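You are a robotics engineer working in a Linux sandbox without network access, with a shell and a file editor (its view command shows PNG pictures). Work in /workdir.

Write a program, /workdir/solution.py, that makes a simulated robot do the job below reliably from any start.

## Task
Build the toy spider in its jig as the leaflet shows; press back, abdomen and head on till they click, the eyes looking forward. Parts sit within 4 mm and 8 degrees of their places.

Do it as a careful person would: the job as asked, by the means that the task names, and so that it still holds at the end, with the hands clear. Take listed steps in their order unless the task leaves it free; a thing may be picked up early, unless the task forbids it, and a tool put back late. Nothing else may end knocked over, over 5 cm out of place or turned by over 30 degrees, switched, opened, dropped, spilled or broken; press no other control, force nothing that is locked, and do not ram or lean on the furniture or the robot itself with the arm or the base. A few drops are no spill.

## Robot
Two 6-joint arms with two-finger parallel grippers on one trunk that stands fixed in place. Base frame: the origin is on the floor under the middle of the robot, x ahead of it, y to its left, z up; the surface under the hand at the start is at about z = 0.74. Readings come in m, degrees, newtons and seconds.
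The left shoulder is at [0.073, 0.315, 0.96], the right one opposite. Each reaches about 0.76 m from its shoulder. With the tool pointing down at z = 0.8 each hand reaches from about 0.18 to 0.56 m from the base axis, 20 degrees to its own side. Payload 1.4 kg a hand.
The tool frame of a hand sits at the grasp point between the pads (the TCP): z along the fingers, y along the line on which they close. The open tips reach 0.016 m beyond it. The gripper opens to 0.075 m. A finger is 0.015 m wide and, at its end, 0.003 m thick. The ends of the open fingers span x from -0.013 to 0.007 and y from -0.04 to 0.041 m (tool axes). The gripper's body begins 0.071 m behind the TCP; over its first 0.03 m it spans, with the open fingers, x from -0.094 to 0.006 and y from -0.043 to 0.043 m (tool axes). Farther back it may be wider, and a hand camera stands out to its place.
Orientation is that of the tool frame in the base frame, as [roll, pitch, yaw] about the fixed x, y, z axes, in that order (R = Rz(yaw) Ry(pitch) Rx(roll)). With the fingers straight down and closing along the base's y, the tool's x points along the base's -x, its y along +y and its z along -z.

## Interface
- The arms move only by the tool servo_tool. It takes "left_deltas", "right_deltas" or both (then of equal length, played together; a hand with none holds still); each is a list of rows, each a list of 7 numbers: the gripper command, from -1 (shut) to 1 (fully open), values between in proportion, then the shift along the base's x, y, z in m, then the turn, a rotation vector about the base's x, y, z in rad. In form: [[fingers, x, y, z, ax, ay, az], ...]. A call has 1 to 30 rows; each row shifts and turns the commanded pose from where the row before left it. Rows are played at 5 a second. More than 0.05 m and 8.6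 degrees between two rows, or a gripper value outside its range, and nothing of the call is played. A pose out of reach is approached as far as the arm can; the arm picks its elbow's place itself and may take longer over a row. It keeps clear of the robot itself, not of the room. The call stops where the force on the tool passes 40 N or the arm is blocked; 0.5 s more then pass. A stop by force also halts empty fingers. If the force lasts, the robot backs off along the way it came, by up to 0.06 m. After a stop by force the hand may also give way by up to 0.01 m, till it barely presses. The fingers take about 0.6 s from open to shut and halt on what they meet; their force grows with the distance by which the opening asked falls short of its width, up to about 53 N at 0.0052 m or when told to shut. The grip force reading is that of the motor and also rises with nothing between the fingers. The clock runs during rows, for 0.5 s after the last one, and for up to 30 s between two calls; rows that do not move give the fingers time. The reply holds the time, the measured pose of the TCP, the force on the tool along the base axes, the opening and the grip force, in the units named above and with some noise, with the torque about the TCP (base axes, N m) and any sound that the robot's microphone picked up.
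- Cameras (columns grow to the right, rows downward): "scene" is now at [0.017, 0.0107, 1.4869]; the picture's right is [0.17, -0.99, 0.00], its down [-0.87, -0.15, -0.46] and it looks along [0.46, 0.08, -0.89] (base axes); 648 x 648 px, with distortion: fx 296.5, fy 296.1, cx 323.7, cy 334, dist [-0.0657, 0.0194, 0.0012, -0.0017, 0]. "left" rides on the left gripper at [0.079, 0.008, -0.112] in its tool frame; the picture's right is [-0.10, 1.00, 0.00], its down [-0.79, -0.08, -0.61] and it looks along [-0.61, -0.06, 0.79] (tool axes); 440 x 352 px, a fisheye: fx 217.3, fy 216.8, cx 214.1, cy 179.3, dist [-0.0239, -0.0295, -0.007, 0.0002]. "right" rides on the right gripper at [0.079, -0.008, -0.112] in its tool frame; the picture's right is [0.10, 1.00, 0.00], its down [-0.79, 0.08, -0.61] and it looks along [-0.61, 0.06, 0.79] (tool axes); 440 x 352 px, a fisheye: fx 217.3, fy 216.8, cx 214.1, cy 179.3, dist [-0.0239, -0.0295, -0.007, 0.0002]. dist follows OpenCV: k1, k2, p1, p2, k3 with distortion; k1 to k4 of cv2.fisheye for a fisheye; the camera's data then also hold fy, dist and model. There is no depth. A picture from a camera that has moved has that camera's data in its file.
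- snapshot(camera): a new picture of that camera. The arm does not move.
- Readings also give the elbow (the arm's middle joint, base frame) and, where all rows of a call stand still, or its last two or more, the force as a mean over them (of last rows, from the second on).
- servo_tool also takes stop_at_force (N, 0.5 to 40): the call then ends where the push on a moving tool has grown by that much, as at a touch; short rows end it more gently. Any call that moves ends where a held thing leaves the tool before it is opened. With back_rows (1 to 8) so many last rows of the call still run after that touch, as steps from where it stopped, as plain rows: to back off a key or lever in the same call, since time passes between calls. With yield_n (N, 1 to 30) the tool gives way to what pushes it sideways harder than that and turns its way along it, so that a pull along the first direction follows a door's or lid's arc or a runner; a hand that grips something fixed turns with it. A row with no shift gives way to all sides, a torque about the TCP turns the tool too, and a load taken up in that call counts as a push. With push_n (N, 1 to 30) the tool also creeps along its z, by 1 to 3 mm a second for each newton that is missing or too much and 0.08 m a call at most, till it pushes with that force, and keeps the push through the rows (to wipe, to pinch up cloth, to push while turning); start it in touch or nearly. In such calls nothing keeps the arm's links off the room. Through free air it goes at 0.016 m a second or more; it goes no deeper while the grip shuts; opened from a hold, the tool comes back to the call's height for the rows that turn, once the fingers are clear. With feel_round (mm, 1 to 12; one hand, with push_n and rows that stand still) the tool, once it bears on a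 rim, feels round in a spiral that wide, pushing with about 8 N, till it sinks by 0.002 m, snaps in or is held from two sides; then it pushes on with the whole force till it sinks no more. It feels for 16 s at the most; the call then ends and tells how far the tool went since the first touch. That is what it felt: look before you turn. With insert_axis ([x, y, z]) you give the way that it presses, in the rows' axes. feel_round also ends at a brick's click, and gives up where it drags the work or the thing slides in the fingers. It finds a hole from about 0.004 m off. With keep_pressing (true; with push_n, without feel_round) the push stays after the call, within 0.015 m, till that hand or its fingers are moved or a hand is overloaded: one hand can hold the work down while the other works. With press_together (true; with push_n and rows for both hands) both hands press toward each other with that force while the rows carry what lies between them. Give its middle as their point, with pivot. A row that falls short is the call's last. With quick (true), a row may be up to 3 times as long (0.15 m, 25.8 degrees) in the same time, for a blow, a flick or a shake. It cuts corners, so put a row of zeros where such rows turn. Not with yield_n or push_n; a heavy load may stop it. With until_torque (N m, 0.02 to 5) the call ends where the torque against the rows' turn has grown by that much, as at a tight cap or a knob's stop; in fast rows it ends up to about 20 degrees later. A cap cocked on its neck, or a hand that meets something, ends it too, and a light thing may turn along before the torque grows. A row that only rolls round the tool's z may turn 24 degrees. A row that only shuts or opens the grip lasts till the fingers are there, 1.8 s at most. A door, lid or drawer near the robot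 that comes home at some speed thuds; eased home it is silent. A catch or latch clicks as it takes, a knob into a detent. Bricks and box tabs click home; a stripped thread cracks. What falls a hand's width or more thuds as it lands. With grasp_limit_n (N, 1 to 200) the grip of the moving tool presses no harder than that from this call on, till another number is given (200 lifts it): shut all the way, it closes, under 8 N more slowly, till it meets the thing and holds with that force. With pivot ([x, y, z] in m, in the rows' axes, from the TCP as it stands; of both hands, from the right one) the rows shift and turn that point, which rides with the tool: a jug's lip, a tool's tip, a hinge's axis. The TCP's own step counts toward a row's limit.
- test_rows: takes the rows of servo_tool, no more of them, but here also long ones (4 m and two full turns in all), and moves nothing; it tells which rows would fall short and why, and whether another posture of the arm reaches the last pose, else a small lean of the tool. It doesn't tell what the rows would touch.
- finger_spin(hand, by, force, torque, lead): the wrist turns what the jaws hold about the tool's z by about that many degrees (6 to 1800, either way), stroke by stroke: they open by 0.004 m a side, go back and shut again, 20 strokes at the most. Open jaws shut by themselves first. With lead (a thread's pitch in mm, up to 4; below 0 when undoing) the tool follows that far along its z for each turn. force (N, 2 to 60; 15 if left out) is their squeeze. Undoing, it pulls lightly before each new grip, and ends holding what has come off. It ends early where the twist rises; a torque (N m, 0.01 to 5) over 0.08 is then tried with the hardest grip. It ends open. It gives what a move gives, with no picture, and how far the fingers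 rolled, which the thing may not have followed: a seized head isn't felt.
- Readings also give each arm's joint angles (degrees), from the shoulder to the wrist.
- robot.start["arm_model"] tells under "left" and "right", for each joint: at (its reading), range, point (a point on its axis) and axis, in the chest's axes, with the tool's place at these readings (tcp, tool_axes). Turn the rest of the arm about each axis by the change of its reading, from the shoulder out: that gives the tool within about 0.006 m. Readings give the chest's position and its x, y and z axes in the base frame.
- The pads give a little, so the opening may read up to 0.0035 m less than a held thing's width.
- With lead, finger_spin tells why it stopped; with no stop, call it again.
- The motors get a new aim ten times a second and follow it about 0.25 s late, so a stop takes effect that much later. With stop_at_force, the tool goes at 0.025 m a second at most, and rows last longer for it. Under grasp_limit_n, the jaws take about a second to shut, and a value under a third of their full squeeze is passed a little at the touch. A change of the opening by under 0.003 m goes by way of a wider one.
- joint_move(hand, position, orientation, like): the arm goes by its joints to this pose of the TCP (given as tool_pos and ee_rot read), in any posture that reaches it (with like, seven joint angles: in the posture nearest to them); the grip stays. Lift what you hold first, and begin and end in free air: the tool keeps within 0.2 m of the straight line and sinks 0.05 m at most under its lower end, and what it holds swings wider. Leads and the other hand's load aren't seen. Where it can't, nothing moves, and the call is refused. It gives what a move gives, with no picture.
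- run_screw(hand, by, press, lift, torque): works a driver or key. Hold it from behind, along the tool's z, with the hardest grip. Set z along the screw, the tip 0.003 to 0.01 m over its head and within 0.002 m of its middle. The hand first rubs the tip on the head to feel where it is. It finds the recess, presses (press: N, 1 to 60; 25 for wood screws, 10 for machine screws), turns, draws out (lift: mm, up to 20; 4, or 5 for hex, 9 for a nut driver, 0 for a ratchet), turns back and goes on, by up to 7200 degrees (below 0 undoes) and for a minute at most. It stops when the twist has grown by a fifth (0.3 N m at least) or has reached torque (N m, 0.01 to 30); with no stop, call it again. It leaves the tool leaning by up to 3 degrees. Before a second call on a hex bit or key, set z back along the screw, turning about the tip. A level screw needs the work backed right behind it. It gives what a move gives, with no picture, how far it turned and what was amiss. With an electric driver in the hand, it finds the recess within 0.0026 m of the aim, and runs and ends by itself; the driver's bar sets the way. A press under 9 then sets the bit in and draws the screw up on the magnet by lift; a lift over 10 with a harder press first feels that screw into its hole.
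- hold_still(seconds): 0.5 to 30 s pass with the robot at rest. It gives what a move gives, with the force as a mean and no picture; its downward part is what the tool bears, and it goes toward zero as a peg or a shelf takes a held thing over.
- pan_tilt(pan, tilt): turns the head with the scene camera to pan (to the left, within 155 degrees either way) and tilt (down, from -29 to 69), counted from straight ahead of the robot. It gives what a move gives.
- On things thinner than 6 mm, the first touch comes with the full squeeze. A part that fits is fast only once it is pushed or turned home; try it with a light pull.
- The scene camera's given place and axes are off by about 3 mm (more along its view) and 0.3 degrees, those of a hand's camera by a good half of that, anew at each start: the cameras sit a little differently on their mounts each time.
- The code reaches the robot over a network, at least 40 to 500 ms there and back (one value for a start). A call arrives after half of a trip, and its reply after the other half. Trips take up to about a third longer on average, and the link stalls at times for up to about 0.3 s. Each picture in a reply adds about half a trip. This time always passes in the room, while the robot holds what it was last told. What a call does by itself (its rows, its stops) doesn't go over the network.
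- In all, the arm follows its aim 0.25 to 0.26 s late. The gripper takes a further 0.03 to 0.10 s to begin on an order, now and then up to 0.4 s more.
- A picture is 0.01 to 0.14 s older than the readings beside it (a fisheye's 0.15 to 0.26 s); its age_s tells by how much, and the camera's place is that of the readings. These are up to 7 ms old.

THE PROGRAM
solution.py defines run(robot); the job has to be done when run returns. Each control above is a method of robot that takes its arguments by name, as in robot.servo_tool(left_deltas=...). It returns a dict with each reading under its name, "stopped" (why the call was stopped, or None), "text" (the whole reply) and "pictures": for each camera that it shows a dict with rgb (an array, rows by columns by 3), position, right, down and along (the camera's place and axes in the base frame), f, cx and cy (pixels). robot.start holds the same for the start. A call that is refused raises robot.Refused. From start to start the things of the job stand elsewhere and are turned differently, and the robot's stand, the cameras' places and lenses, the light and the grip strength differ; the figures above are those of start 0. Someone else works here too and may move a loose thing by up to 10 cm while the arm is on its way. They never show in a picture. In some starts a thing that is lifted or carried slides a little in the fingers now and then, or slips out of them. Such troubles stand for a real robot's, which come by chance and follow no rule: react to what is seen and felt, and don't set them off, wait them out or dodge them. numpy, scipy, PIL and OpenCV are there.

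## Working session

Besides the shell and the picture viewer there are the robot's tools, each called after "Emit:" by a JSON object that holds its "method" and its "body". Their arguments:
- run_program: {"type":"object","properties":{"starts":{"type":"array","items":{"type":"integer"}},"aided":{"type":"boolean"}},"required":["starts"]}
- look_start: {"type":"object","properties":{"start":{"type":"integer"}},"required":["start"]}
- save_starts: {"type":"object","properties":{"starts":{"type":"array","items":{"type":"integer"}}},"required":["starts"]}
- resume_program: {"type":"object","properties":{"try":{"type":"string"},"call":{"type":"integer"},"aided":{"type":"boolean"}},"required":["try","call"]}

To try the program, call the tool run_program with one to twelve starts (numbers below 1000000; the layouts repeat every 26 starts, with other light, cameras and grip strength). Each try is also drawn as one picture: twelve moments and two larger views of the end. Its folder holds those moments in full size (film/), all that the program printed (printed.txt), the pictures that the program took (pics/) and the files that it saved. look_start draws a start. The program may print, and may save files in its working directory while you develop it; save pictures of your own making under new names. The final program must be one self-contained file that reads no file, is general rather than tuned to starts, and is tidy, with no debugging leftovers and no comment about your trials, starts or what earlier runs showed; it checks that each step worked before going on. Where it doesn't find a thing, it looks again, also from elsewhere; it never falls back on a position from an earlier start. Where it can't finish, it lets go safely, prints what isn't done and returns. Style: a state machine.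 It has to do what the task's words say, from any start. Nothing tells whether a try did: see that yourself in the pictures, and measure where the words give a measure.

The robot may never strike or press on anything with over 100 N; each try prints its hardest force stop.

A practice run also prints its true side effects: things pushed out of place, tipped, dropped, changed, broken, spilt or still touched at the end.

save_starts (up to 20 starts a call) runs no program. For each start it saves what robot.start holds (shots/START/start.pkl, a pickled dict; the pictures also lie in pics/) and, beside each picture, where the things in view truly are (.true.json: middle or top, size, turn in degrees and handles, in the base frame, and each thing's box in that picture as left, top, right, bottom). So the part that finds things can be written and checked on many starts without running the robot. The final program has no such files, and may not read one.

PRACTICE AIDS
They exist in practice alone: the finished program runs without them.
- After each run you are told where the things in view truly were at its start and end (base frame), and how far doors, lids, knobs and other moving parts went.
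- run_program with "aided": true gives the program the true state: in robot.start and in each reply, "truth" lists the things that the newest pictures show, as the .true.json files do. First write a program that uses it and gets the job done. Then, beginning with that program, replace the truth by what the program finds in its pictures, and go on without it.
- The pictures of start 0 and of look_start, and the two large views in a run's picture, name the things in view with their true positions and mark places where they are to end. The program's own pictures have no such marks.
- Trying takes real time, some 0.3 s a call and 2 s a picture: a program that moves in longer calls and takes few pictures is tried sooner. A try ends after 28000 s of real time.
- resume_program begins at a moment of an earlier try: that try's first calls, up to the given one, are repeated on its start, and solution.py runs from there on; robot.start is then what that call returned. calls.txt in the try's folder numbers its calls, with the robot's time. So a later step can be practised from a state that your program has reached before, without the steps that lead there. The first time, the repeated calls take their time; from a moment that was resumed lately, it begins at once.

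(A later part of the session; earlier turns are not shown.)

View /workdir/v/a.png

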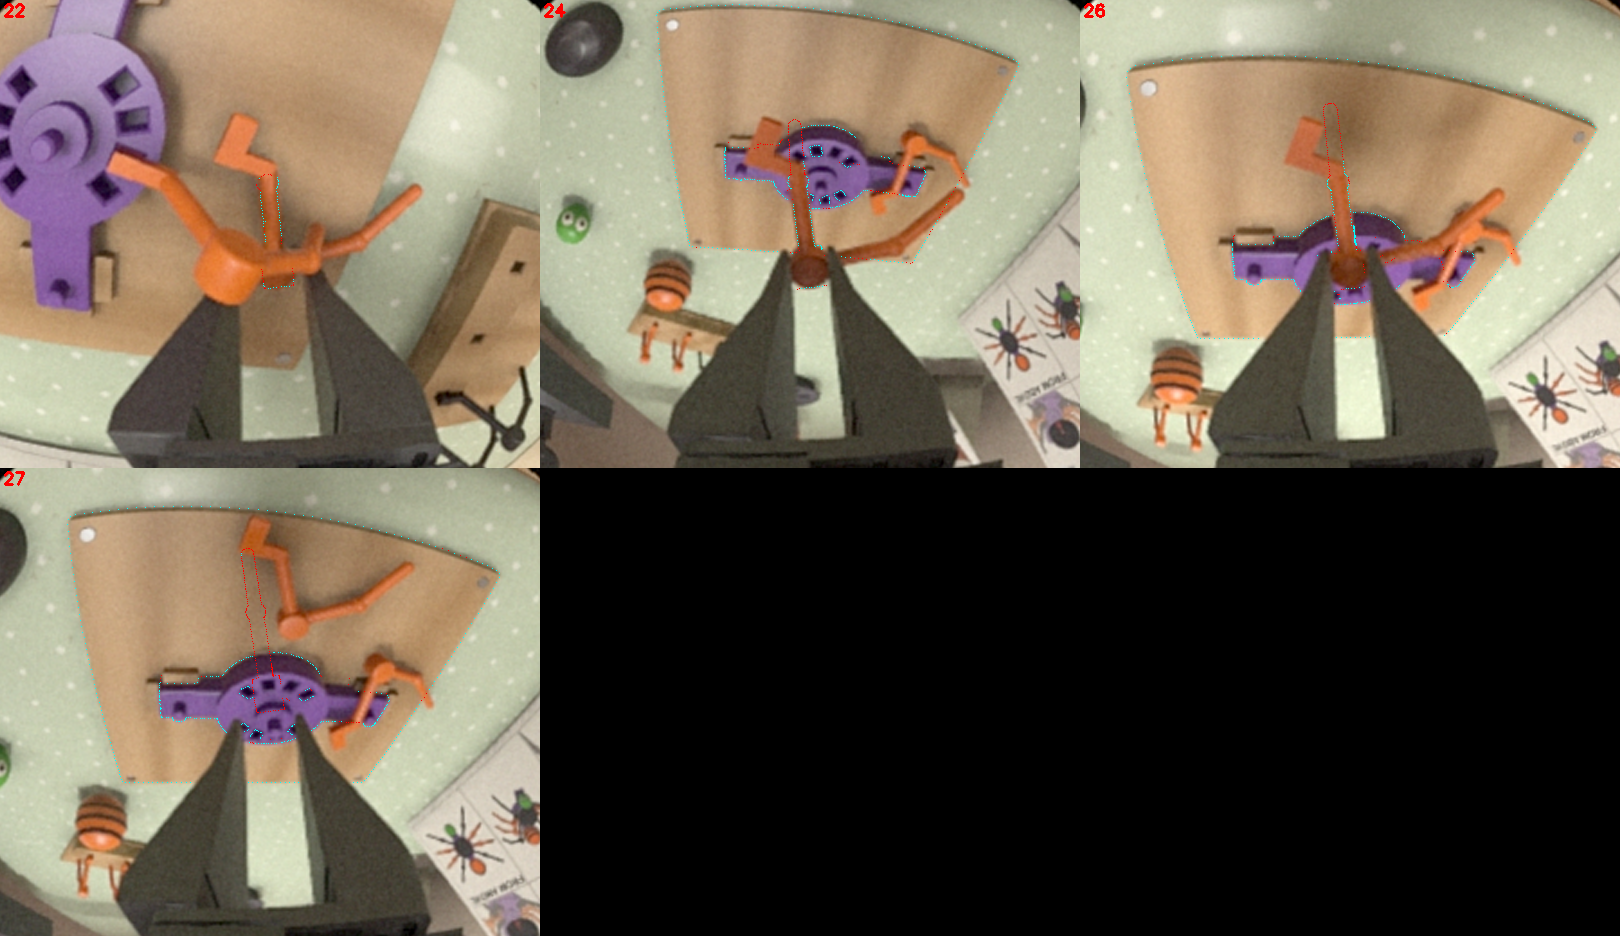

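```bash
cd /workdir && wc -l src/*.py && cat src/j_job.py
```

```text
    93 src/a_geo.py
    64 src/b_cam.py
   197 src/c_solid.py
    62 src/d_kin.py
    34 src/e1.py
    36 src/e2.py
    69 src/e3.py
    39 src/e4.py
   121 src/e_shapes.py
   248 src/f_fit.py
   242 src/g_arm.py
   194 src/h_plan.py
   246 src/i_bench.py
   404 src/j_job.py
    68 src/k0.py
    21 src/m1.py
    60 src/x0.py
    89 src/x1.py
    62 src/x2.py
    23 src/x3.py
    22 src/x4.py
    76 src/z_log.py
  2470 total
# ---------------------------------------------------------------- the job

# Where to aim, try by try, from the place that the pictures give: mm along the line of sight and across it.
AIMS = [(0, 0), (-1, 0), (0, 0), (-2, 0), (1.5, 0), (-1, 1), (-1, -1), (-3, 0), (0.5, 1.5), (0.5, -1.5),
        (-2, 1.5), (-2, -1.5), (3, 0), (-4.5, 0)]
TOUCH = 4.5         # newtons; more than the joints' friction shows on a slow descent
WORK_AREA = np.array([(-0.45, -0.4, -1), (0.1, 0.4, 1)])      # round the jig
MOST_TROUBLES, MOST_MOVES = 20, 50

State = enum.Enum("State", "CHOOSE SURVEY CALIBRATE SEARCH INSPECT FETCH PLAN APPROACH PICK LIFT CARRY AIM INSERT "
                           "PRESS SET_DOWN RELEASE RECOVER PUT_ASIDE LET_GO FINISH DONE")


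def name_of(step):
    shape, place = step
    where = f"{'front' if place[0, 3] < 0 else 'rear'} {'right' if place[1, 3] > 0 else 'left'} " * shape.is_leg
    return f"the spider's {where}{shape.name}"


class Builder:
    """The state machine. Each state is a method of the same name, which returns the next state."""

    def __init__(self, robot):
        self.robot, self.bench = robot, Bench()
        self.arms = [Arm(robot, name) for name in HANDS]
        self.unfetched, self.inspections = [BACK, ABDOMEN, HEAD], [BACK, None]
        self.arm, self.part, self.grasp, self.origin = self.arms[0], None, None, None
        self.base, self.place = None, None      # where the part is going: its place on the belly, or on the table
        self.tries, self.setbacks = 0, 0        # in the present move
        self.moves, self.troubles = 0, 0        # in the whole job

    def run(self):
        state = State.CHOOSE
        while state is not State.DONE and self.troubles < 2 * MOST_TROUBLES:
            note("STATE", state.name, f"t={self.arm.reply['t']:.0f}")  # dbg
            try:
                state = getattr(self, state.name.lower())()
            except (Trouble, self.robot.Refused) as trouble:
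                print(f"In state {state.name}: {trouble}.")
                note("TROUBLE", trouble)  # dbg
                if getattr(trouble, "lost", None):
                    self.bench.lose(trouble.lost)
                self.setbacks, self.troubles, state = self.setbacks + 1, self.troubles + 1, State.RECOVER
        names = ", ".join(map(name_of, self.todo()))
        print(f"Not seen in place: {names}." if names else "The spider is built.")

    # ---- helpers

    def todo(self):
        """The leaflet's steps that are still open."""
        taken = [t.place[:3, 3] for t in self.bench.things if t.base is self.bench.belly]
        return [(shape, place) for shape, place in STEPS if all(norm(place[:3, 3] - p) > MM for p in taken)]

    def goals(self, shape, place):
        T = self.bench.belly.pose @ place
        return turned(T, shape) if shape.round else T[None]

    def use(self, arm):
        """Park every arm but this one."""
        for other in self.arms:
            if other is not arm:
                self.arm = other
                other.park()
        self.arm = arm or self.arm

    def overview(self):
        self.use(None)
        return Picture(self.robot.snapshot(camera="scene")["pictures"]["scene"])

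    def begin(self, move, goals):
        self.use(move.arm)
        self.part, self.grasp, self.origin = move.part, move.grasp, move.part.pose
        self.base = self.bench.belly if any(np.allclose(move.goal, T) for T in goals) else None
        self.place = inv(self.base.pose) @ move.goal if self.base else move.goal
        self.tries, self.setbacks, self.moves = 0, 0, self.moves + 1
        note("=====", move.part.shape.name, move.arm.name, bool(self.base), round(move.cost), move.grasp.width * 1000, tilt(-move.goal @ move.grasp.pose) / DEG)  # dbg
        return State.APPROACH

    def goal(self, height=0.0):
        """The pose that the part is to take, or one above it."""
        return shifted(self.base.pose @ self.place if self.base else self.place, UP * height)

    def tool_at(self, height):
        """The tool's pose for the present try, with the part so high above its goal.

        The aim is a little short where a touch would push the part away from the hand, as when the hand lies flat.
        """
        T = self.goal(height) @ inv(self.arm.in_hand)
        short = max(np.interp(tilt(-T) / DEG, (40, 60), (0, 2.2)), 1.2 * (self.grasp.width < 0.01 or self.part.shape is HEAD))
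        sight = unit((self.goal() - T @ self.arm.mount)[:3, 3] * (1, 1, 0))
        along, across = AIMS[self.tries]
        return shifted(T, ((along - short) * sight + across * np.cross(UP, sight)) * MM)

    def height(self):
        return (self.part.pose - self.goal())[2, 3]

    def line_up(self, target, sight, within):
        """Come to rest at the tool pose that target() gives once sight() has corrected it."""
        arm = self.arm

        def miss():
            tip = apply(arm.in_hand, -UP * TAB * bool(arm.held and self.part.shape.is_leg))
            return norm((apply(target(), tip) - apply(arm.pose, tip)) * (1, 1, 0.4))

        for _ in range(4):
            arm.settle(target(), UP if arm.held else way_out(target()))
            if not sight():
                raise Trouble(f"the {self.part.shape.name} does not lie as was thought")
            note("miss", miss() / MM)  # dbg
            if miss() < 4 * MM:
                break
        for _ in range(3):
            if miss() > within:
                arm.settle(target(), UP if arm.held else way_out(target()))
        note("MISS", miss() / MM)  # dbg
        if miss() > 4 * MM:
            raise Trouble(f"the {arm.name} hand did not get where it should")

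    def sight_part(self):
        """Find the part where it stands, and tell whether that is about as was thought."""
        picture, before = self.arm.look(), self.part.pose
        for thing in filter(None, (self.part.base, self.part)):
            if not self.bench.sight(self.arm, picture, thing):
                raise Trouble(f"the {thing.shape.name} is not seen where it was", thing)
        change = difference(self.part.pose, before)
        return norm(change[:3]) < 0.012 and norm(change[3:]) < 12 * DEG

    def sight_load(self):
        """Find the part in the fingers, and the jig if the part goes there. Tells whether the part was seen."""
        picture = self.arm.look()
        seen = self.bench.sight_held(self.arm, picture, self.grasp)
        if self.base and not self.bench.sight_jig(self.arm, picture):
            raise Trouble("the jig was not recognised")
        if Planner([self.arm], self.bench, self.part).room(self.goal() @ inv(self.arm.in_hand), self.arm.width) < -3 * MM:
            raise Trouble(f"the {self.part.shape.name} has slid too far in the fingers")
        note("load", twist(inv(self.goal()) @ self.part.pose) / spread(1, 1), truth_of(self.part))  # dbg
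        return seen

    def hunt(self, part, place):
        """Seek a part round a place, without taking the hand among the tall things beside the work."""
        place = np.clip(place, *(self.bench.belly.heart + WORK_AREA))
        self.use(min(self.arms, key=lambda arm: norm(arm.kin.base - place)))
        return self.bench.hunt([self.arm.look_down_at(place, aside) for aside in (-0.04, 0.04)], part, place)

    def lower(self, poses):
        """Go down through some tool poses till the part bears on something, and tell whether it does."""
        for T in poses:
            self.arm.move(T, step=2 * MM, rest=2)
            note("down", self.arm.pose[2, 3] / MM, self.arm.push)  # dbg
            if self.arm.push > TOUCH:
                return True
        return False

    def try_again(self):
        self.tries = (self.tries + 1) % len(AIMS)
        if self.tries == 0:
            raise Trouble(f"the {self.part.shape.name} does not go into its place")
        self.arm.move(shifted(self.arm.pose, UP * max(8 * MM, TAB + 6 * MM - self.height())), rest=0)
        return State.AIM

    # ---- states: finding and planning

    def choose(self):
        bench, todo = self.bench, self.todo()
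        if self.troubles > MOST_TROUBLES or self.moves > MOST_MOVES:
            print("Too much has gone wrong to go on.")
            return State.FINISH
        if bench.missing:
            return State.SURVEY
        if any(arm.sighted_at is None for arm in self.arms):
            return State.CALIBRATE
        if bench.strays:
            return State.SEARCH
        if self.unfetched:
            return State.FETCH
        if (todo[0][0] if todo else None) in self.inspections:
            return State.INSPECT
        return State.PLAN if todo else State.FINISH

    def survey(self):
        """Find the whole kit, turning the head for another look while something is missing."""
        for glance in (None, (0, 58), (25, 55), (-25, 55), (0, 45)):
            if glance:
                self.robot.pan_tilt(pan=glance[0], tilt=glance[1])
            if self.bench.survey(self.overview()):
                return State.CHOOSE
        print("Some of the kit is not to be seen.")
        return State.FINISH

    def calibrate(self):
        """Let an arm find its camera's seat, and its own true pose by the jig."""
        arm = [arm for arm in self.arms if arm.sighted_at is None][-1]
        self.use(arm)
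        arm.leaflet = self.bench.leaflet
        arm.find_mount()
        for aside in (0, 0.05, -0.05):
            if self.bench.sight_jig(arm, arm.look_down_at(self.bench.belly.heart, aside)):
                return State.CHOOSE
        raise Trouble("the jig was not recognised")

    def search(self):
        """Look closely wherever a stray part may have got to, the likeliest places first."""
        bench, part = self.bench, self.bench.strays[0]
        others = [t for t in bench.things + [bench.leaflet] if t is not part]
        glimpses = [] if part.shape.is_leg else [t.heart for t in sweep(self.overview(), part.shape, others, 3, 12)]
        grid = sorted(bench.belly.heart + box((-0.2, 0.05), steps(0.4, 0.19), (0,)), key=lambda p: norm(p - part.heart))
        places = np.array([*glimpses[:1], part.heart, apply(self.origin, part.shape.heart), *glimpses, *grid])
        for place in best_apart(-np.arange(len(places)), places, lambda a, b: norm((a - b)[:, :2]) < 0.06, 20):
            if self.hunt(part, place) and (norm((part.heart - place)[:2]) < 0.06 or self.hunt(part, part.heart)):
                bench.regain(part)
                return State.CHOOSE
        print(f"The {part.shape.name} is not to be found.")
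        return State.FINISH

    def inspect(self):
        """See that everything fitted is still in its place: before the back locks the legs in, and at the end."""
        bench, unseen = self.bench, self.bench.on(self.bench.belly)
        for arm, aside in itertools.product(sorted(self.arms, key=lambda arm: arm.parked), (0, 0.06, -0.06)):
            if unseen:
                self.use(arm)
                picture = arm.look_down_at(bench.belly.heart, aside)
                if bench.sight_jig(arm, picture):
                    unseen = [part for part in unseen if not bench.sight_fitted(picture, part)]
        for part in unseen:
            note("NOT SEEN", part.shape.name)  # dbg
            bench.lose(part)
        return State.CHOOSE if self.inspections.pop(0) else State.FINISH

    def fetch(self):
        """Bring a part nearer beforehand if the half-built spider would be in the way."""
        bench, shape = self.bench, self.unfetched[0]
        part, number = bench.of(shape)[0], [other for other, _ in STEPS].index(shape)
        goals = self.goals(*STEPS[number])
        built = [Thing(other, bench.belly.pose @ place) for other, place in STEPS[:number]]
        if not Planner(self.arms, bench, part, built).move(part.pose, turned(goals[0], shape), most=HANDY):
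            move = Planner(self.arms, bench, part).detour(goals)
            if move and norm((move.goal - part.pose)[:3, 3]) > 0.1:
                return self.begin(move, goals)
        self.unfetched.pop(0)
        return State.CHOOSE

    def plan(self):
        """Pick the part, the arm and the grasp for the next step, leaving good ones for the steps to come."""
        bench, todo = self.bench, self.todo()
        shape = todo[0][0]
        goals = [self.goals(*step) for step in todo if step[0] is shape]
        planners = [Planner(self.arms, bench, t) for t in bench.of(shape) if t.base is not bench.belly]
        moves = [[planner.fitting(planner.part.pose, poses) for planner in planners] for poses in goals]
        chosen = linear_sum_assignment([[move.cost if move else 300 for move in row] for row in moves])[1][0]
        move = planners[chosen].first_move(goals[0])
        if not move:
            print(f"The {shape.name} can't be grasped.")
            return State.FINISH
        return self.begin(move, goals[0])

    # ---- states: one move

    def approach(self):
        """Look at the part from above, and plan anew if it lies otherwise than was thought."""
        self.arm.travel(shifted(self.origin @ self.grasp.pose, UP * 0.03), self.grasp.opening_before)
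        return State.PICK if self.sight_part() else State.CHOOSE

    def pick(self):
        arm, part, grasp = self.arm, self.part, self.grasp
        arm.in_hand, arm.clicked = inv(grasp.pose) @ pose(p=grasp.point), False
        back = way_out(part.pose @ grasp.pose) * 0.014
        self.line_up(lambda: shifted(part.pose @ grasp.pose, back), self.sight_part, 1.2 * MM)
        arm.move(part.pose @ grasp.pose)
        note("at grasp", twist(inv(part.pose @ grasp.pose) @ arm.pose) / spread(1, 1), arm.push)  # dbg
        arm.grip(0)
        note("closed", arm.width * 1000, arm.push)  # dbg
        if not -3.5 * MM < arm.width - grasp.width < 2 * MM:
            part.failed.append(grasp.pose)
            raise Trouble(f"the fingers missed the {part.shape.name}")
        arm.held, arm.in_hand, arm.held_width = part, inv(arm.pose) @ part.pose, arm.width
        return State.LIFT

    def lift(self):
        """A leg is leant toward the middle of its rack, and rocked if the light rack still hangs on its tab."""
        arm, part, rack = self.arm, self.part, self.part.base
        T, tab, part.base = arm.pose, part.pose[:3, 3] - UP * TAB / 2, None
        axis = unit(np.cross(UP, rack.heart - tab)) if rack else np.zeros(3)
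        rocking = motions_about(tab, np.array([(3, 0), (7, 0), (3, 4), (-2, 0), (3, -4)]) @ (axis, np.cross(UP, axis)) * DEG) @ T
        for way in ([shifted(rocking[0], UP * 2 * MM)], [shifted(R, UP * (TAB + 4 * MM)) for R in rocking]):
            arm.move(*way, shifted(rocking[0], UP * 0.022))
            picture = arm.look()
            seen = self.bench.sight_held(arm, picture, self.grasp)
            note("lifted", truth_of(part))  # dbg
            if not rack or self.bench.sight(arm, picture, rack):
                if not seen:
                    raise Trouble(f"the {part.shape.name} is not seen in the fingers")
                mishap(self)  # dbg
                return State.CARRY
        print("The rack is not seen to stay on the table.")
        part.failed.append(self.grasp.pose)
        return State.LET_GO

    def carry(self):
        self.arm.travel(self.tool_at(0))
        if not self.sight_load():
            raise Trouble(f"the {self.part.shape.name} is not seen in the fingers")
        return State.AIM if self.base else State.SET_DOWN

    def aim(self):
        self.line_up(lambda: self.tool_at(TAB + 4 * MM), self.sight_load, 0.8 * MM)
        return State.INSERT if self.part.shape.is_leg else State.PRESS

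    def insert(self):
        """Feel for the socket, then slide the leg home."""
        arm = self.arm
        arm.move(self.tool_at(TAB - 6 * MM), step=2 * MM, rest=2)
        note("PECK", self.tries, self.height() / MM, arm.push)  # dbg
        if arm.push < TOUCH and self.height() > TAB - 2.5 * MM:
            arm.move(self.tool_at(TAB - 8.5 * MM), step=2 * MM, rest=2)
            note("deeper", self.height() / MM, arm.push)  # dbg
        if arm.push < TOUCH:
            arm.move(self.tool_at(-1 * MM), step=2 * MM, rest=2)
            note("home", self.height() / MM, arm.push)  # dbg
        self.sight_load()
        if self.height() > TAB - 3 * MM:
            return self.try_again()
        if self.height() > 2 * MM:
            arm.move(self.goal(-2 * MM) @ inv(arm.in_hand), step=2 * MM, rest=2)
            note("again", self.height() / MM, arm.push)  # dbg
            self.sight_load()
        return State.RELEASE if self.height() < 5 * MM else self.try_again()

    def press(self):
        """Push the part on to its peg till it is heard to click."""
        arm = self.arm
        for height in np.arange(3, -14, -3) * MM:
            arm.move(self.tool_at(height), step=1.6 * MM, rest=2)
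            note("PRESS", self.tries, height / MM, self.height() / MM, arm.push)  # dbg
            if arm.clicked:
                return State.RELEASE
            if arm.push > (9 if self.height() > 4 * MM else 20):
                break
        arm.move(arm.pose)
        return State.RELEASE if arm.clicked else self.try_again()

    def set_down(self):
        self.arm.settle(self.tool_at(12 * MM))
        if not self.lower(self.tool_at(height * MM) for height in np.arange(5, -16, -2.5)):
            raise Trouble(f"the {self.part.shape.name} did not come down on the table")
        return State.RELEASE

    def release(self):
        """Ease off, let go, and see that the part stays in its place."""
        arm, part, bench = self.arm, self.part, self.bench
        arm.held = None
        if self.base:
            part.seat(self.base, self.place)
        else:
            part.pose = self.place
        if arm.push > TOUCH:
            arm.move(arm.pose, rest=0)
        arm.withdraw(self.grasp.opening_after)
        if self.base:
            picture = arm.look()
            if bench.sight_jig(arm, picture) and not bench.sight_fitted(picture, part) and not arm.clicked:
                raise Trouble(f"the {part.shape.name} is not seen in its place", part)
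        elif part.shape.is_leg or tilt(self.origin) > DEG:
            bench.lose(part)        # it may have settled otherwise than it was laid
        return State.CHOOSE

    # ---- states: after a trouble, and the end

    def recover(self):
        """Get the hand clear. A part that is still held gets a second try, then it is put down."""
        arm = self.arm
        if not arm.held:
            arm.withdraw(max(arm.opening, self.grasp.opening_before if self.grasp else 0))
            return State.CHOOSE
        if arm.clicked:
            return State.RELEASE
        if self.setbacks > 3:
            return State.LET_GO
        arm.move(shifted(arm.pose, UP * 0.02))
        return State.CARRY if self.setbacks == 1 and self.troubles <= MOST_TROUBLES else State.PUT_ASIDE

    def put_aside(self):
        """Take the part to a free place on the table, to be grasped anew there."""
        self.part.failed.append(self.grasp.pose)
        self.base, self.tries = None, 0
        self.place = Planner([self.arm], self.bench, self.part).aside(self.grasp)
        return State.LET_GO if self.place is None else State.CARRY

    def let_go(self):
        """The last resort: lower the part straight down till it bears on something."""
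        arm, part = self.arm, self.part
        T, gap = arm.pose, apply(part.pose, part.shape.cloud)[:, 2].min() - TABLE_Z
        arm.held = None
        self.bench.lose(part)
        self.lower(shifted(T, -UP * depth) for depth in np.arange(3 * MM, gap + 0.01, 3 * MM))
        return State.RECOVER

    def finish(self):
        self.use(None)
        self.robot.snapshot(camera="scene")  # dbg
        return State.DONE


def run(robot):
    Builder(robot).run()
```

```bash
cd /workdir && cat src/i_bench.py
```

```text
# ---------------------------------------------------------------- what stands on the table

STANDING = spread((6, 6, 0.3), (0.2, 0.2, 4))
LYING = spread((6, 6, 0.3), 4)
IN_JIG = spread((0.7, 0.7, 0.05), (0.05, 0.05, 0.7))
IN_PLACE = spread(1.0, 2.5)
EYE_SPOTS = np.vstack(eyes([(4.0, 18.2)])) * MM


def without_spin(doubt, blank):
    """The turn about its own axis can't be seen of a thing that shows no marks."""
    return doubt * (1, 1, 1, 1, 1, 1e-3 if blank else 1)


class Bench:
    """The things on the table as last seen."""

    def __init__(self):
        self.things, self.belly, self.jig, self.leaflet = [], None, None, None
        self.strays = []        # parts to be sought from close by; what is `missing` is sought from above
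        fillings = [list(zip((SHORT_LEG, SHORT_LEG, LONG_LEG, LONG_LEG), SLOTS[::order])) for order in (1, -1)]
        self.missing = [(RACK, fillings)] * 2 + [(shape, [[]]) for shape in (ABDOMEN, BACK, HEAD)]

    def of(self, shape):
        return [t for t in self.things if t.shape is shape]

    def on(self, base):
        return [t for t in self.things if t.base is base]

    def near(self, point, radius=0.22):
        return [t for t in self.things if norm(t.heart - point) < radius]

    def cloud(self, without=None, to_come=()):
        return np.vstack([apply(t.pose, t.shape.cloud) for t in (*self.things, *to_come) if t is not without])

    def put(self, thing, T):
        """Give a thing a pose, and take along what sits on it."""
        thing.pose = T
        for part in self.on(thing):
            part.seat(thing, part.place)

    def best_group(self, picture, groups, least):
        """Add whichever group of things suits the picture best, if it suits well enough."""
        scores = [snap_to(picture, g, self.near(g[0].heart), slides(g[0].heart, 6, 2, 4, 2), 1.0) for g in groups]
        note("found", groups and groups[0][0].shape.name, np.sort(scores)[::-1][:4] * 100)  # dbg
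        if max(scores, default=0) < least:
            return None
        self.things += groups[np.argmax(scores)]
        return groups[np.argmax(scores)]

    def survey(self, picture):
        """Seek whatever is still missing in a picture of the whole table, and tell whether all is there."""
        if not self.belly:
            groups = [[t, Thing(JIG, t.pose)] for t in sweep(picture, BELLY, [], 5, 6, 8) if t.pose[0, 0] > 0]
            if not self.best_group(picture, groups, 0.4):
                return False
            self.belly, self.jig = self.things
            self.leaflet = Thing(LEAFLET, shifted(self.jig.pose, EX * 0.21))
            shifts = box(steps(0.09, 0.006), steps(0.2, 0.008), (0,))
            snap_to(picture, [self.leaflet], [], motions_about(self.leaflet.heart, np.outer(steps(12, 2) * DEG, UP), shifts), 2)
        wanted, self.missing = self.missing, []
        for shape, fillings in wanted:
            found = sweep(picture, shape, self.things + [self.leaflet], *((7, 6, 4) if shape is RACK else (3, 12, 8)))
            groups = [self.filled(Thing(shape, t.pose @ upright((0, 0, 0), turn)), filling)
                      for t in found for turn in (0, np.pi) for filling in fillings]
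            if not self.best_group(picture, groups, 0.3):
                self.missing.append((shape, fillings))
        if not self.missing and not self.of(TWINE):     # no part of the kit, but it would roll away at a touch
            found = sweep(picture, TWINE, self.things + [self.leaflet], 5, 12, 8)
            self.best_group(picture, [[t] for t in found if 0.04 < norm((self.cloud() - t.heart)[:, :2]).min() < 0.2], 0.55)
        return not self.missing

    @staticmethod
    def filled(base, filling):
        legs = [Thing(shape, None) for shape, _ in filling]
        for leg, (_, slot) in zip(legs, filling):
            leg.seat(base, slot)
        return [base] + legs

    def lose(self, thing):
        """Have a part sought anew, or a rack with whatever stands in it."""
        if thing.shape is RACK:
            self.missing.append((RACK, [[(leg.shape, leg.place) for leg in self.on(thing)]]))
            self.things = [t for t in self.things if thing not in (t, t.base)]
        elif thing not in self.strays:
            thing.base = None
            self.strays.append(thing)

    def free_seats(self, part):
        """The places in racks and on the belly where a part could sit."""
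        seats = [(rack, slot) for rack in self.of(RACK) for slot in SLOTS if part.shape.is_leg]
        seats += [(self.belly, place) for shape, place in STEPS if shape is part.shape]
        return [(base, place) for base, place in seats if all(norm((t.place - place)[:3, 3]) > MM for t in self.on(base))]

    def seat_at(self, part, T):
        """The free seat in which a part at this pose would sit, or None."""
        for base, place in self.free_seats(part):
            off = difference(T, base.pose @ place)
            if norm(off[:3]) < 7 * MM and (norm(off[3:]) if part.shape.is_leg else tilt(T)) < 10 * DEG:
                return base, place
        return None

    def regain(self, part):
        """Take back a stray that was found; a leg may have come to stand in a slot or a socket."""
        self.strays.remove(part)
        seat = self.seat_at(part, part.pose)
        if seat and part.shape.is_leg:
            part.seat(*seat)

    def sight_jig(self, arm, picture):
        """Correct the arm's pose by the jig, and find the belly in it. Tells whether they were recognised."""
        first = arm.sighted_at is None
        eye, scene = picture.pose[:3, 3], [t for t in self.near(self.belly.heart) if t is not arm.held]
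        if arm.held:
            picture.hidden_by.append((arm.held.shape.solid, picture.pivot @ arm.in_hand))
        swings = steps(9 if first else 3, 0.6) * DEG
        turns = box(swings, swings, steps(4 * first, 2) * DEG) @ facing(unit(self.belly.heart - eye)).T
        motions = motions_about(eye, turns)
        picture.pose = inv(motions[rate(picture, [self.belly, self.jig], scene, motions).argmax()]) @ picture.pose
        self.belly.pose = self.jig.pose
        adjust({picture: spread(8, 4)}, {self.jig: FIXED, self.belly: FIXED}, scene, (6, 4) if first else (4,))
        shares = adjust({picture: spread(3, 1.5)}, {self.jig: FIXED, self.belly: IN_JIG}, scene, (2.5, 1.5))
        T = picture.pose @ inv(arm.mount)
        note("jig", *shares.values(), difference(T, arm.pose) / spread(1, 1), "belly", difference(self.belly.pose, self.jig.pose)[[0, 1, 5]] / (MM, MM, DEG))  # dbg
        recognised = 2 * shares[self.jig] + shares[self.belly] > 1.5
        if recognised:
            arm.correct(T)
        return recognised

    def sight(self, arm, picture, thing):
        """Find a thing near where it was last seen, and correct the arm's pose by it. Tells whether it is there."""
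        scene, legs, before = self.near(thing.heart), self.on(thing), thing.pose
        rack, standing = thing.shape is RACK, tilt(before) < 0.1 * DEG
        if thing.base:
            share = adjust({picture: spread(0.5, 0.2)}, {thing.base: FIXED, thing: IN_PLACE}, scene, (4, 2, 1.5))[thing]
        else:
            snap_to(picture, [thing] + legs, scene, slides(thing.heart, 22 if rack else 36, 2, 6 * (rack or thing.shape.is_leg), 2))
            blank = not self.find_eyes(picture, thing) if standing and thing.shape is HEAD else thing.shape.round
            thing.pivot = pose(thing.pose[:3, :3].T, thing.shape.heart)
            doubt = without_spin(STANDING, blank) if standing else LYING
            share = adjust({picture: spread(2.5, 1) if rack else spread(1, 0.3)}, {thing: doubt}, scene, (5, 3, 1.5))[thing]
            if standing:
                thing.pose = levelled(thing.pose, before[2, 3])
        T, there = picture.pose @ inv(arm.mount), share > (0.6 if rack else 0.45)
        note("loose", share, thing.shape.name, difference(T, arm.pose) / spread(1, 1), "part", difference(thing.pose, before) / spread(1, 1), truth_of(thing))  # dbg
        if there:
            arm.correct(T)
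        self.put(thing, thing.pose if there else before)
        return there

    def align(self, pictures, scene):
        """Correct some neighbouring cameras, which err alike, by whatever shows of the jig and the racks."""
        marks = [t for t in scene if t.shape in FIRM]
        turns = box(*[steps(4, 0.8) * DEG] * 3)
        motions = motions_about(np.mean([picture.pose[:3, 3] for picture in pictures], 0), turns)
        scores = -norm(turns) / DEG
        for picture, mark in itertools.product(pictures, marks):
            outline = outline_of(picture, mark, scene, 80)
            scores += len(outline) * outline.scores(inv(picture.pose) @ motions @ mark.pose, 2.5)
        note("align", turns[scores.argmax()] / DEG, scores.max())  # dbg
        for picture in pictures:
            picture.pose = inv(motions[scores.argmax()]) @ picture.pose
        doubts = {t: spread((3, 3, 0.1), (0.1, 0.1, 1.5)) if t.shape is RACK else FIXED for t in marks}
        before = {rack: rack.pose for rack in marks if rack.shape is RACK}
        shares = adjust({picture: spread(2, 0.7) for picture in pictures}, doubts, scene, (5, 3, 1.5))
        for rack, T in before.items():
            self.put(rack, levelled(rack.pose, TABLE_Z) if shares[rack] > 0.6 else T)

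    def hunt(self, pictures, part, around):
        """Find a part that may lie any way up in some close pictures, and tell whether it was found."""
        scene = [t for t in self.near(around, 0.35) if t is not part]
        self.align(pictures, scene)
        cameras, found = [picture.pose for picture in pictures], []
        hunt = Hunt(pictures, part.shape, scene + [self.leaflet], around)
        seated = [base.pose @ place for base, place in self.free_seats(part)]
        for T in hunt.poses() + [T for T in seated if norm(T[:3, 3] - around) < 0.22]:
            guess = Thing(part.shape, T)
            doubt = without_spin(spread(4, 10), part.shape.round)
            share = adjust({p: spread(0.5, 0.2) for p in pictures}, {guess: doubt}, scene, (4, 2.5, 1.5, 1))[guess]
            unrest = 0 if self.seat_at(part, guess.pose) else hunt.ground.unrest(apply(guess.pose, part.shape.cloud))
            share -= np.interp(unrest / MM, (3, 12), (0, 0.25))
            found.append((share + hunt.suits(guess.pose[None, :3, :3], guess.heart[None], 0)[0] / 2, share, guess))
            guess.unrest = unrest  # dbg
            for picture, camera in zip(pictures, cameras):
                picture.pose = camera
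        note("hunt", [(round(float(a), 2), round(float(b), 2), round(tilt(g.pose) / DEG), round(g.unrest / MM)) for a, b, g in sorted(found, key=lambda item: -item[0])[:5]])  # dbg
        _, share, guess = max(found, key=lambda item: item[0], default=(0, 0, None))
        if share < 0.5:
            return False
        T = guess.pose
        if not part.shape.is_leg and tilt(T) < (8 if part.shape is BACK else 25) * DEG:
            T = upright(guess.heart - part.shape.heart, heading(T[:, 0]))
        gap = hunt.ground.gap(apply(T, part.shape.cloud))
        part.pose = shifted(T, -UP * gap * (abs(gap) < 6 * MM))
        note("FOUND", tilt(part.pose) / DEG, (part.pose[2, 3] - T[2, 3]) / MM, truth_of(part))  # dbg
        return True

    @staticmethod
    def find_eyes(picture, head):
        """Turn the head till its eyes cover what is not green on it, and tell whether they show."""
        T = inv(picture.pose) @ head.pose
        redness = picture.tints(0.7)[..., 1]
        green = np.median(picture.sample(redness, picture.project(apply(T, ball(10) * MM + HEAD.heart))))
        turns, scores = steps(180, 5) * DEG, []
        for turn in turns:
            spots = apply(T @ upright((0, 0, 0), turn), EYE_SPOTS)
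            shown = np.maximum(-(unit(spots - apply(T, HEAD.heart)) * unit(spots)).sum(1), 0)
            white = np.clip((picture.sample(redness, picture.project(spots)) - green) / 0.25 - 1, -1, 1)
            scores.append(np.mean(shown * white) - 0.04 * min(abs(turn), 1))
        note("eyes", turns[np.argmax(scores)] / DEG, max(scores))  # dbg
        head.pose = head.pose @ upright((0, 0, 0), turns[np.argmax(scores)])
        return max(scores) > 0.17

    def sight_held(self, arm, picture, grasp):
        """Find how the part lies in the fingers, where it may have slid, and tell whether it is seen there."""
        part, scene = arm.held, self.near(arm.held.heart)
        part.pivot = pose(grasp.pose[:3, :3], grasp.point)
        before = shifted(part.pose, -arm.pose[:3, 1] * apply(arm.in_hand, grasp.point)[1])
        doubt = spread((1.0, 0.3, 1.0), 2.5 if part.shape.is_leg else (1, 2, 1))
        along, found = steps(14, 2) * MM, []
        slid = motions_about(apply(before, grasp.point), np.outer(steps(21, 3) * DEG, arm.pose[:3, 1]),
                             box(along, (0,), along) @ arm.pose[:3, :3].T)
        for motions in (np.eye(4)[None], slid):
            if max(found, default=(0,))[0] < 0.7:
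                part.pose = before
                snap_to(picture, [part], scene, motions)
                share = adjust({picture: FIXED}, {part: doubt}, scene, (5, 3, 1.5))[part]
                found.append((share - 0.12 * len(found), len(found), part.pose))
        share, slide, T = max(found)
        note("held", share, twist(inv(arm.pose) @ T @ grasp.pose) / spread(1, 1), arm.width * 1000)  # dbg
        if slide: note("SLID", found[0][0], share)  # dbg
        part.pose = T if share > 0.3 else before
        arm.in_hand = inv(arm.pose) @ part.pose
        return share > 0.3

    def sight_fitted(self, picture, part):
        """Tell whether a part sits in its place on the belly; along the line of sight that shows less well."""
        guess = Thing(part.shape, None)
        guess.seat(self.belly, part.place)
        home, scene = guess.pose, [t for t in self.near(guess.heart) if t is not part]
        share = adjust({picture: FIXED}, {guess: without_spin(spread((0.7, 0.7, 3), 2.5), part.shape.round)}, scene, (5, 3, 1.5))[guess]
        off, sight = difference(guess.pose, home), unit((home - picture.pose)[:3, 3])
        note("FITTED", part.shape.name, share, off / spread(1, 1), truth_of(guess))  # dbg
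        return share > 0.35 and norm(off[:3] - 0.55 * sight * (off[:3] @ sight)) < 3 * MM and norm(off[3:]) < 7 * DEG
```

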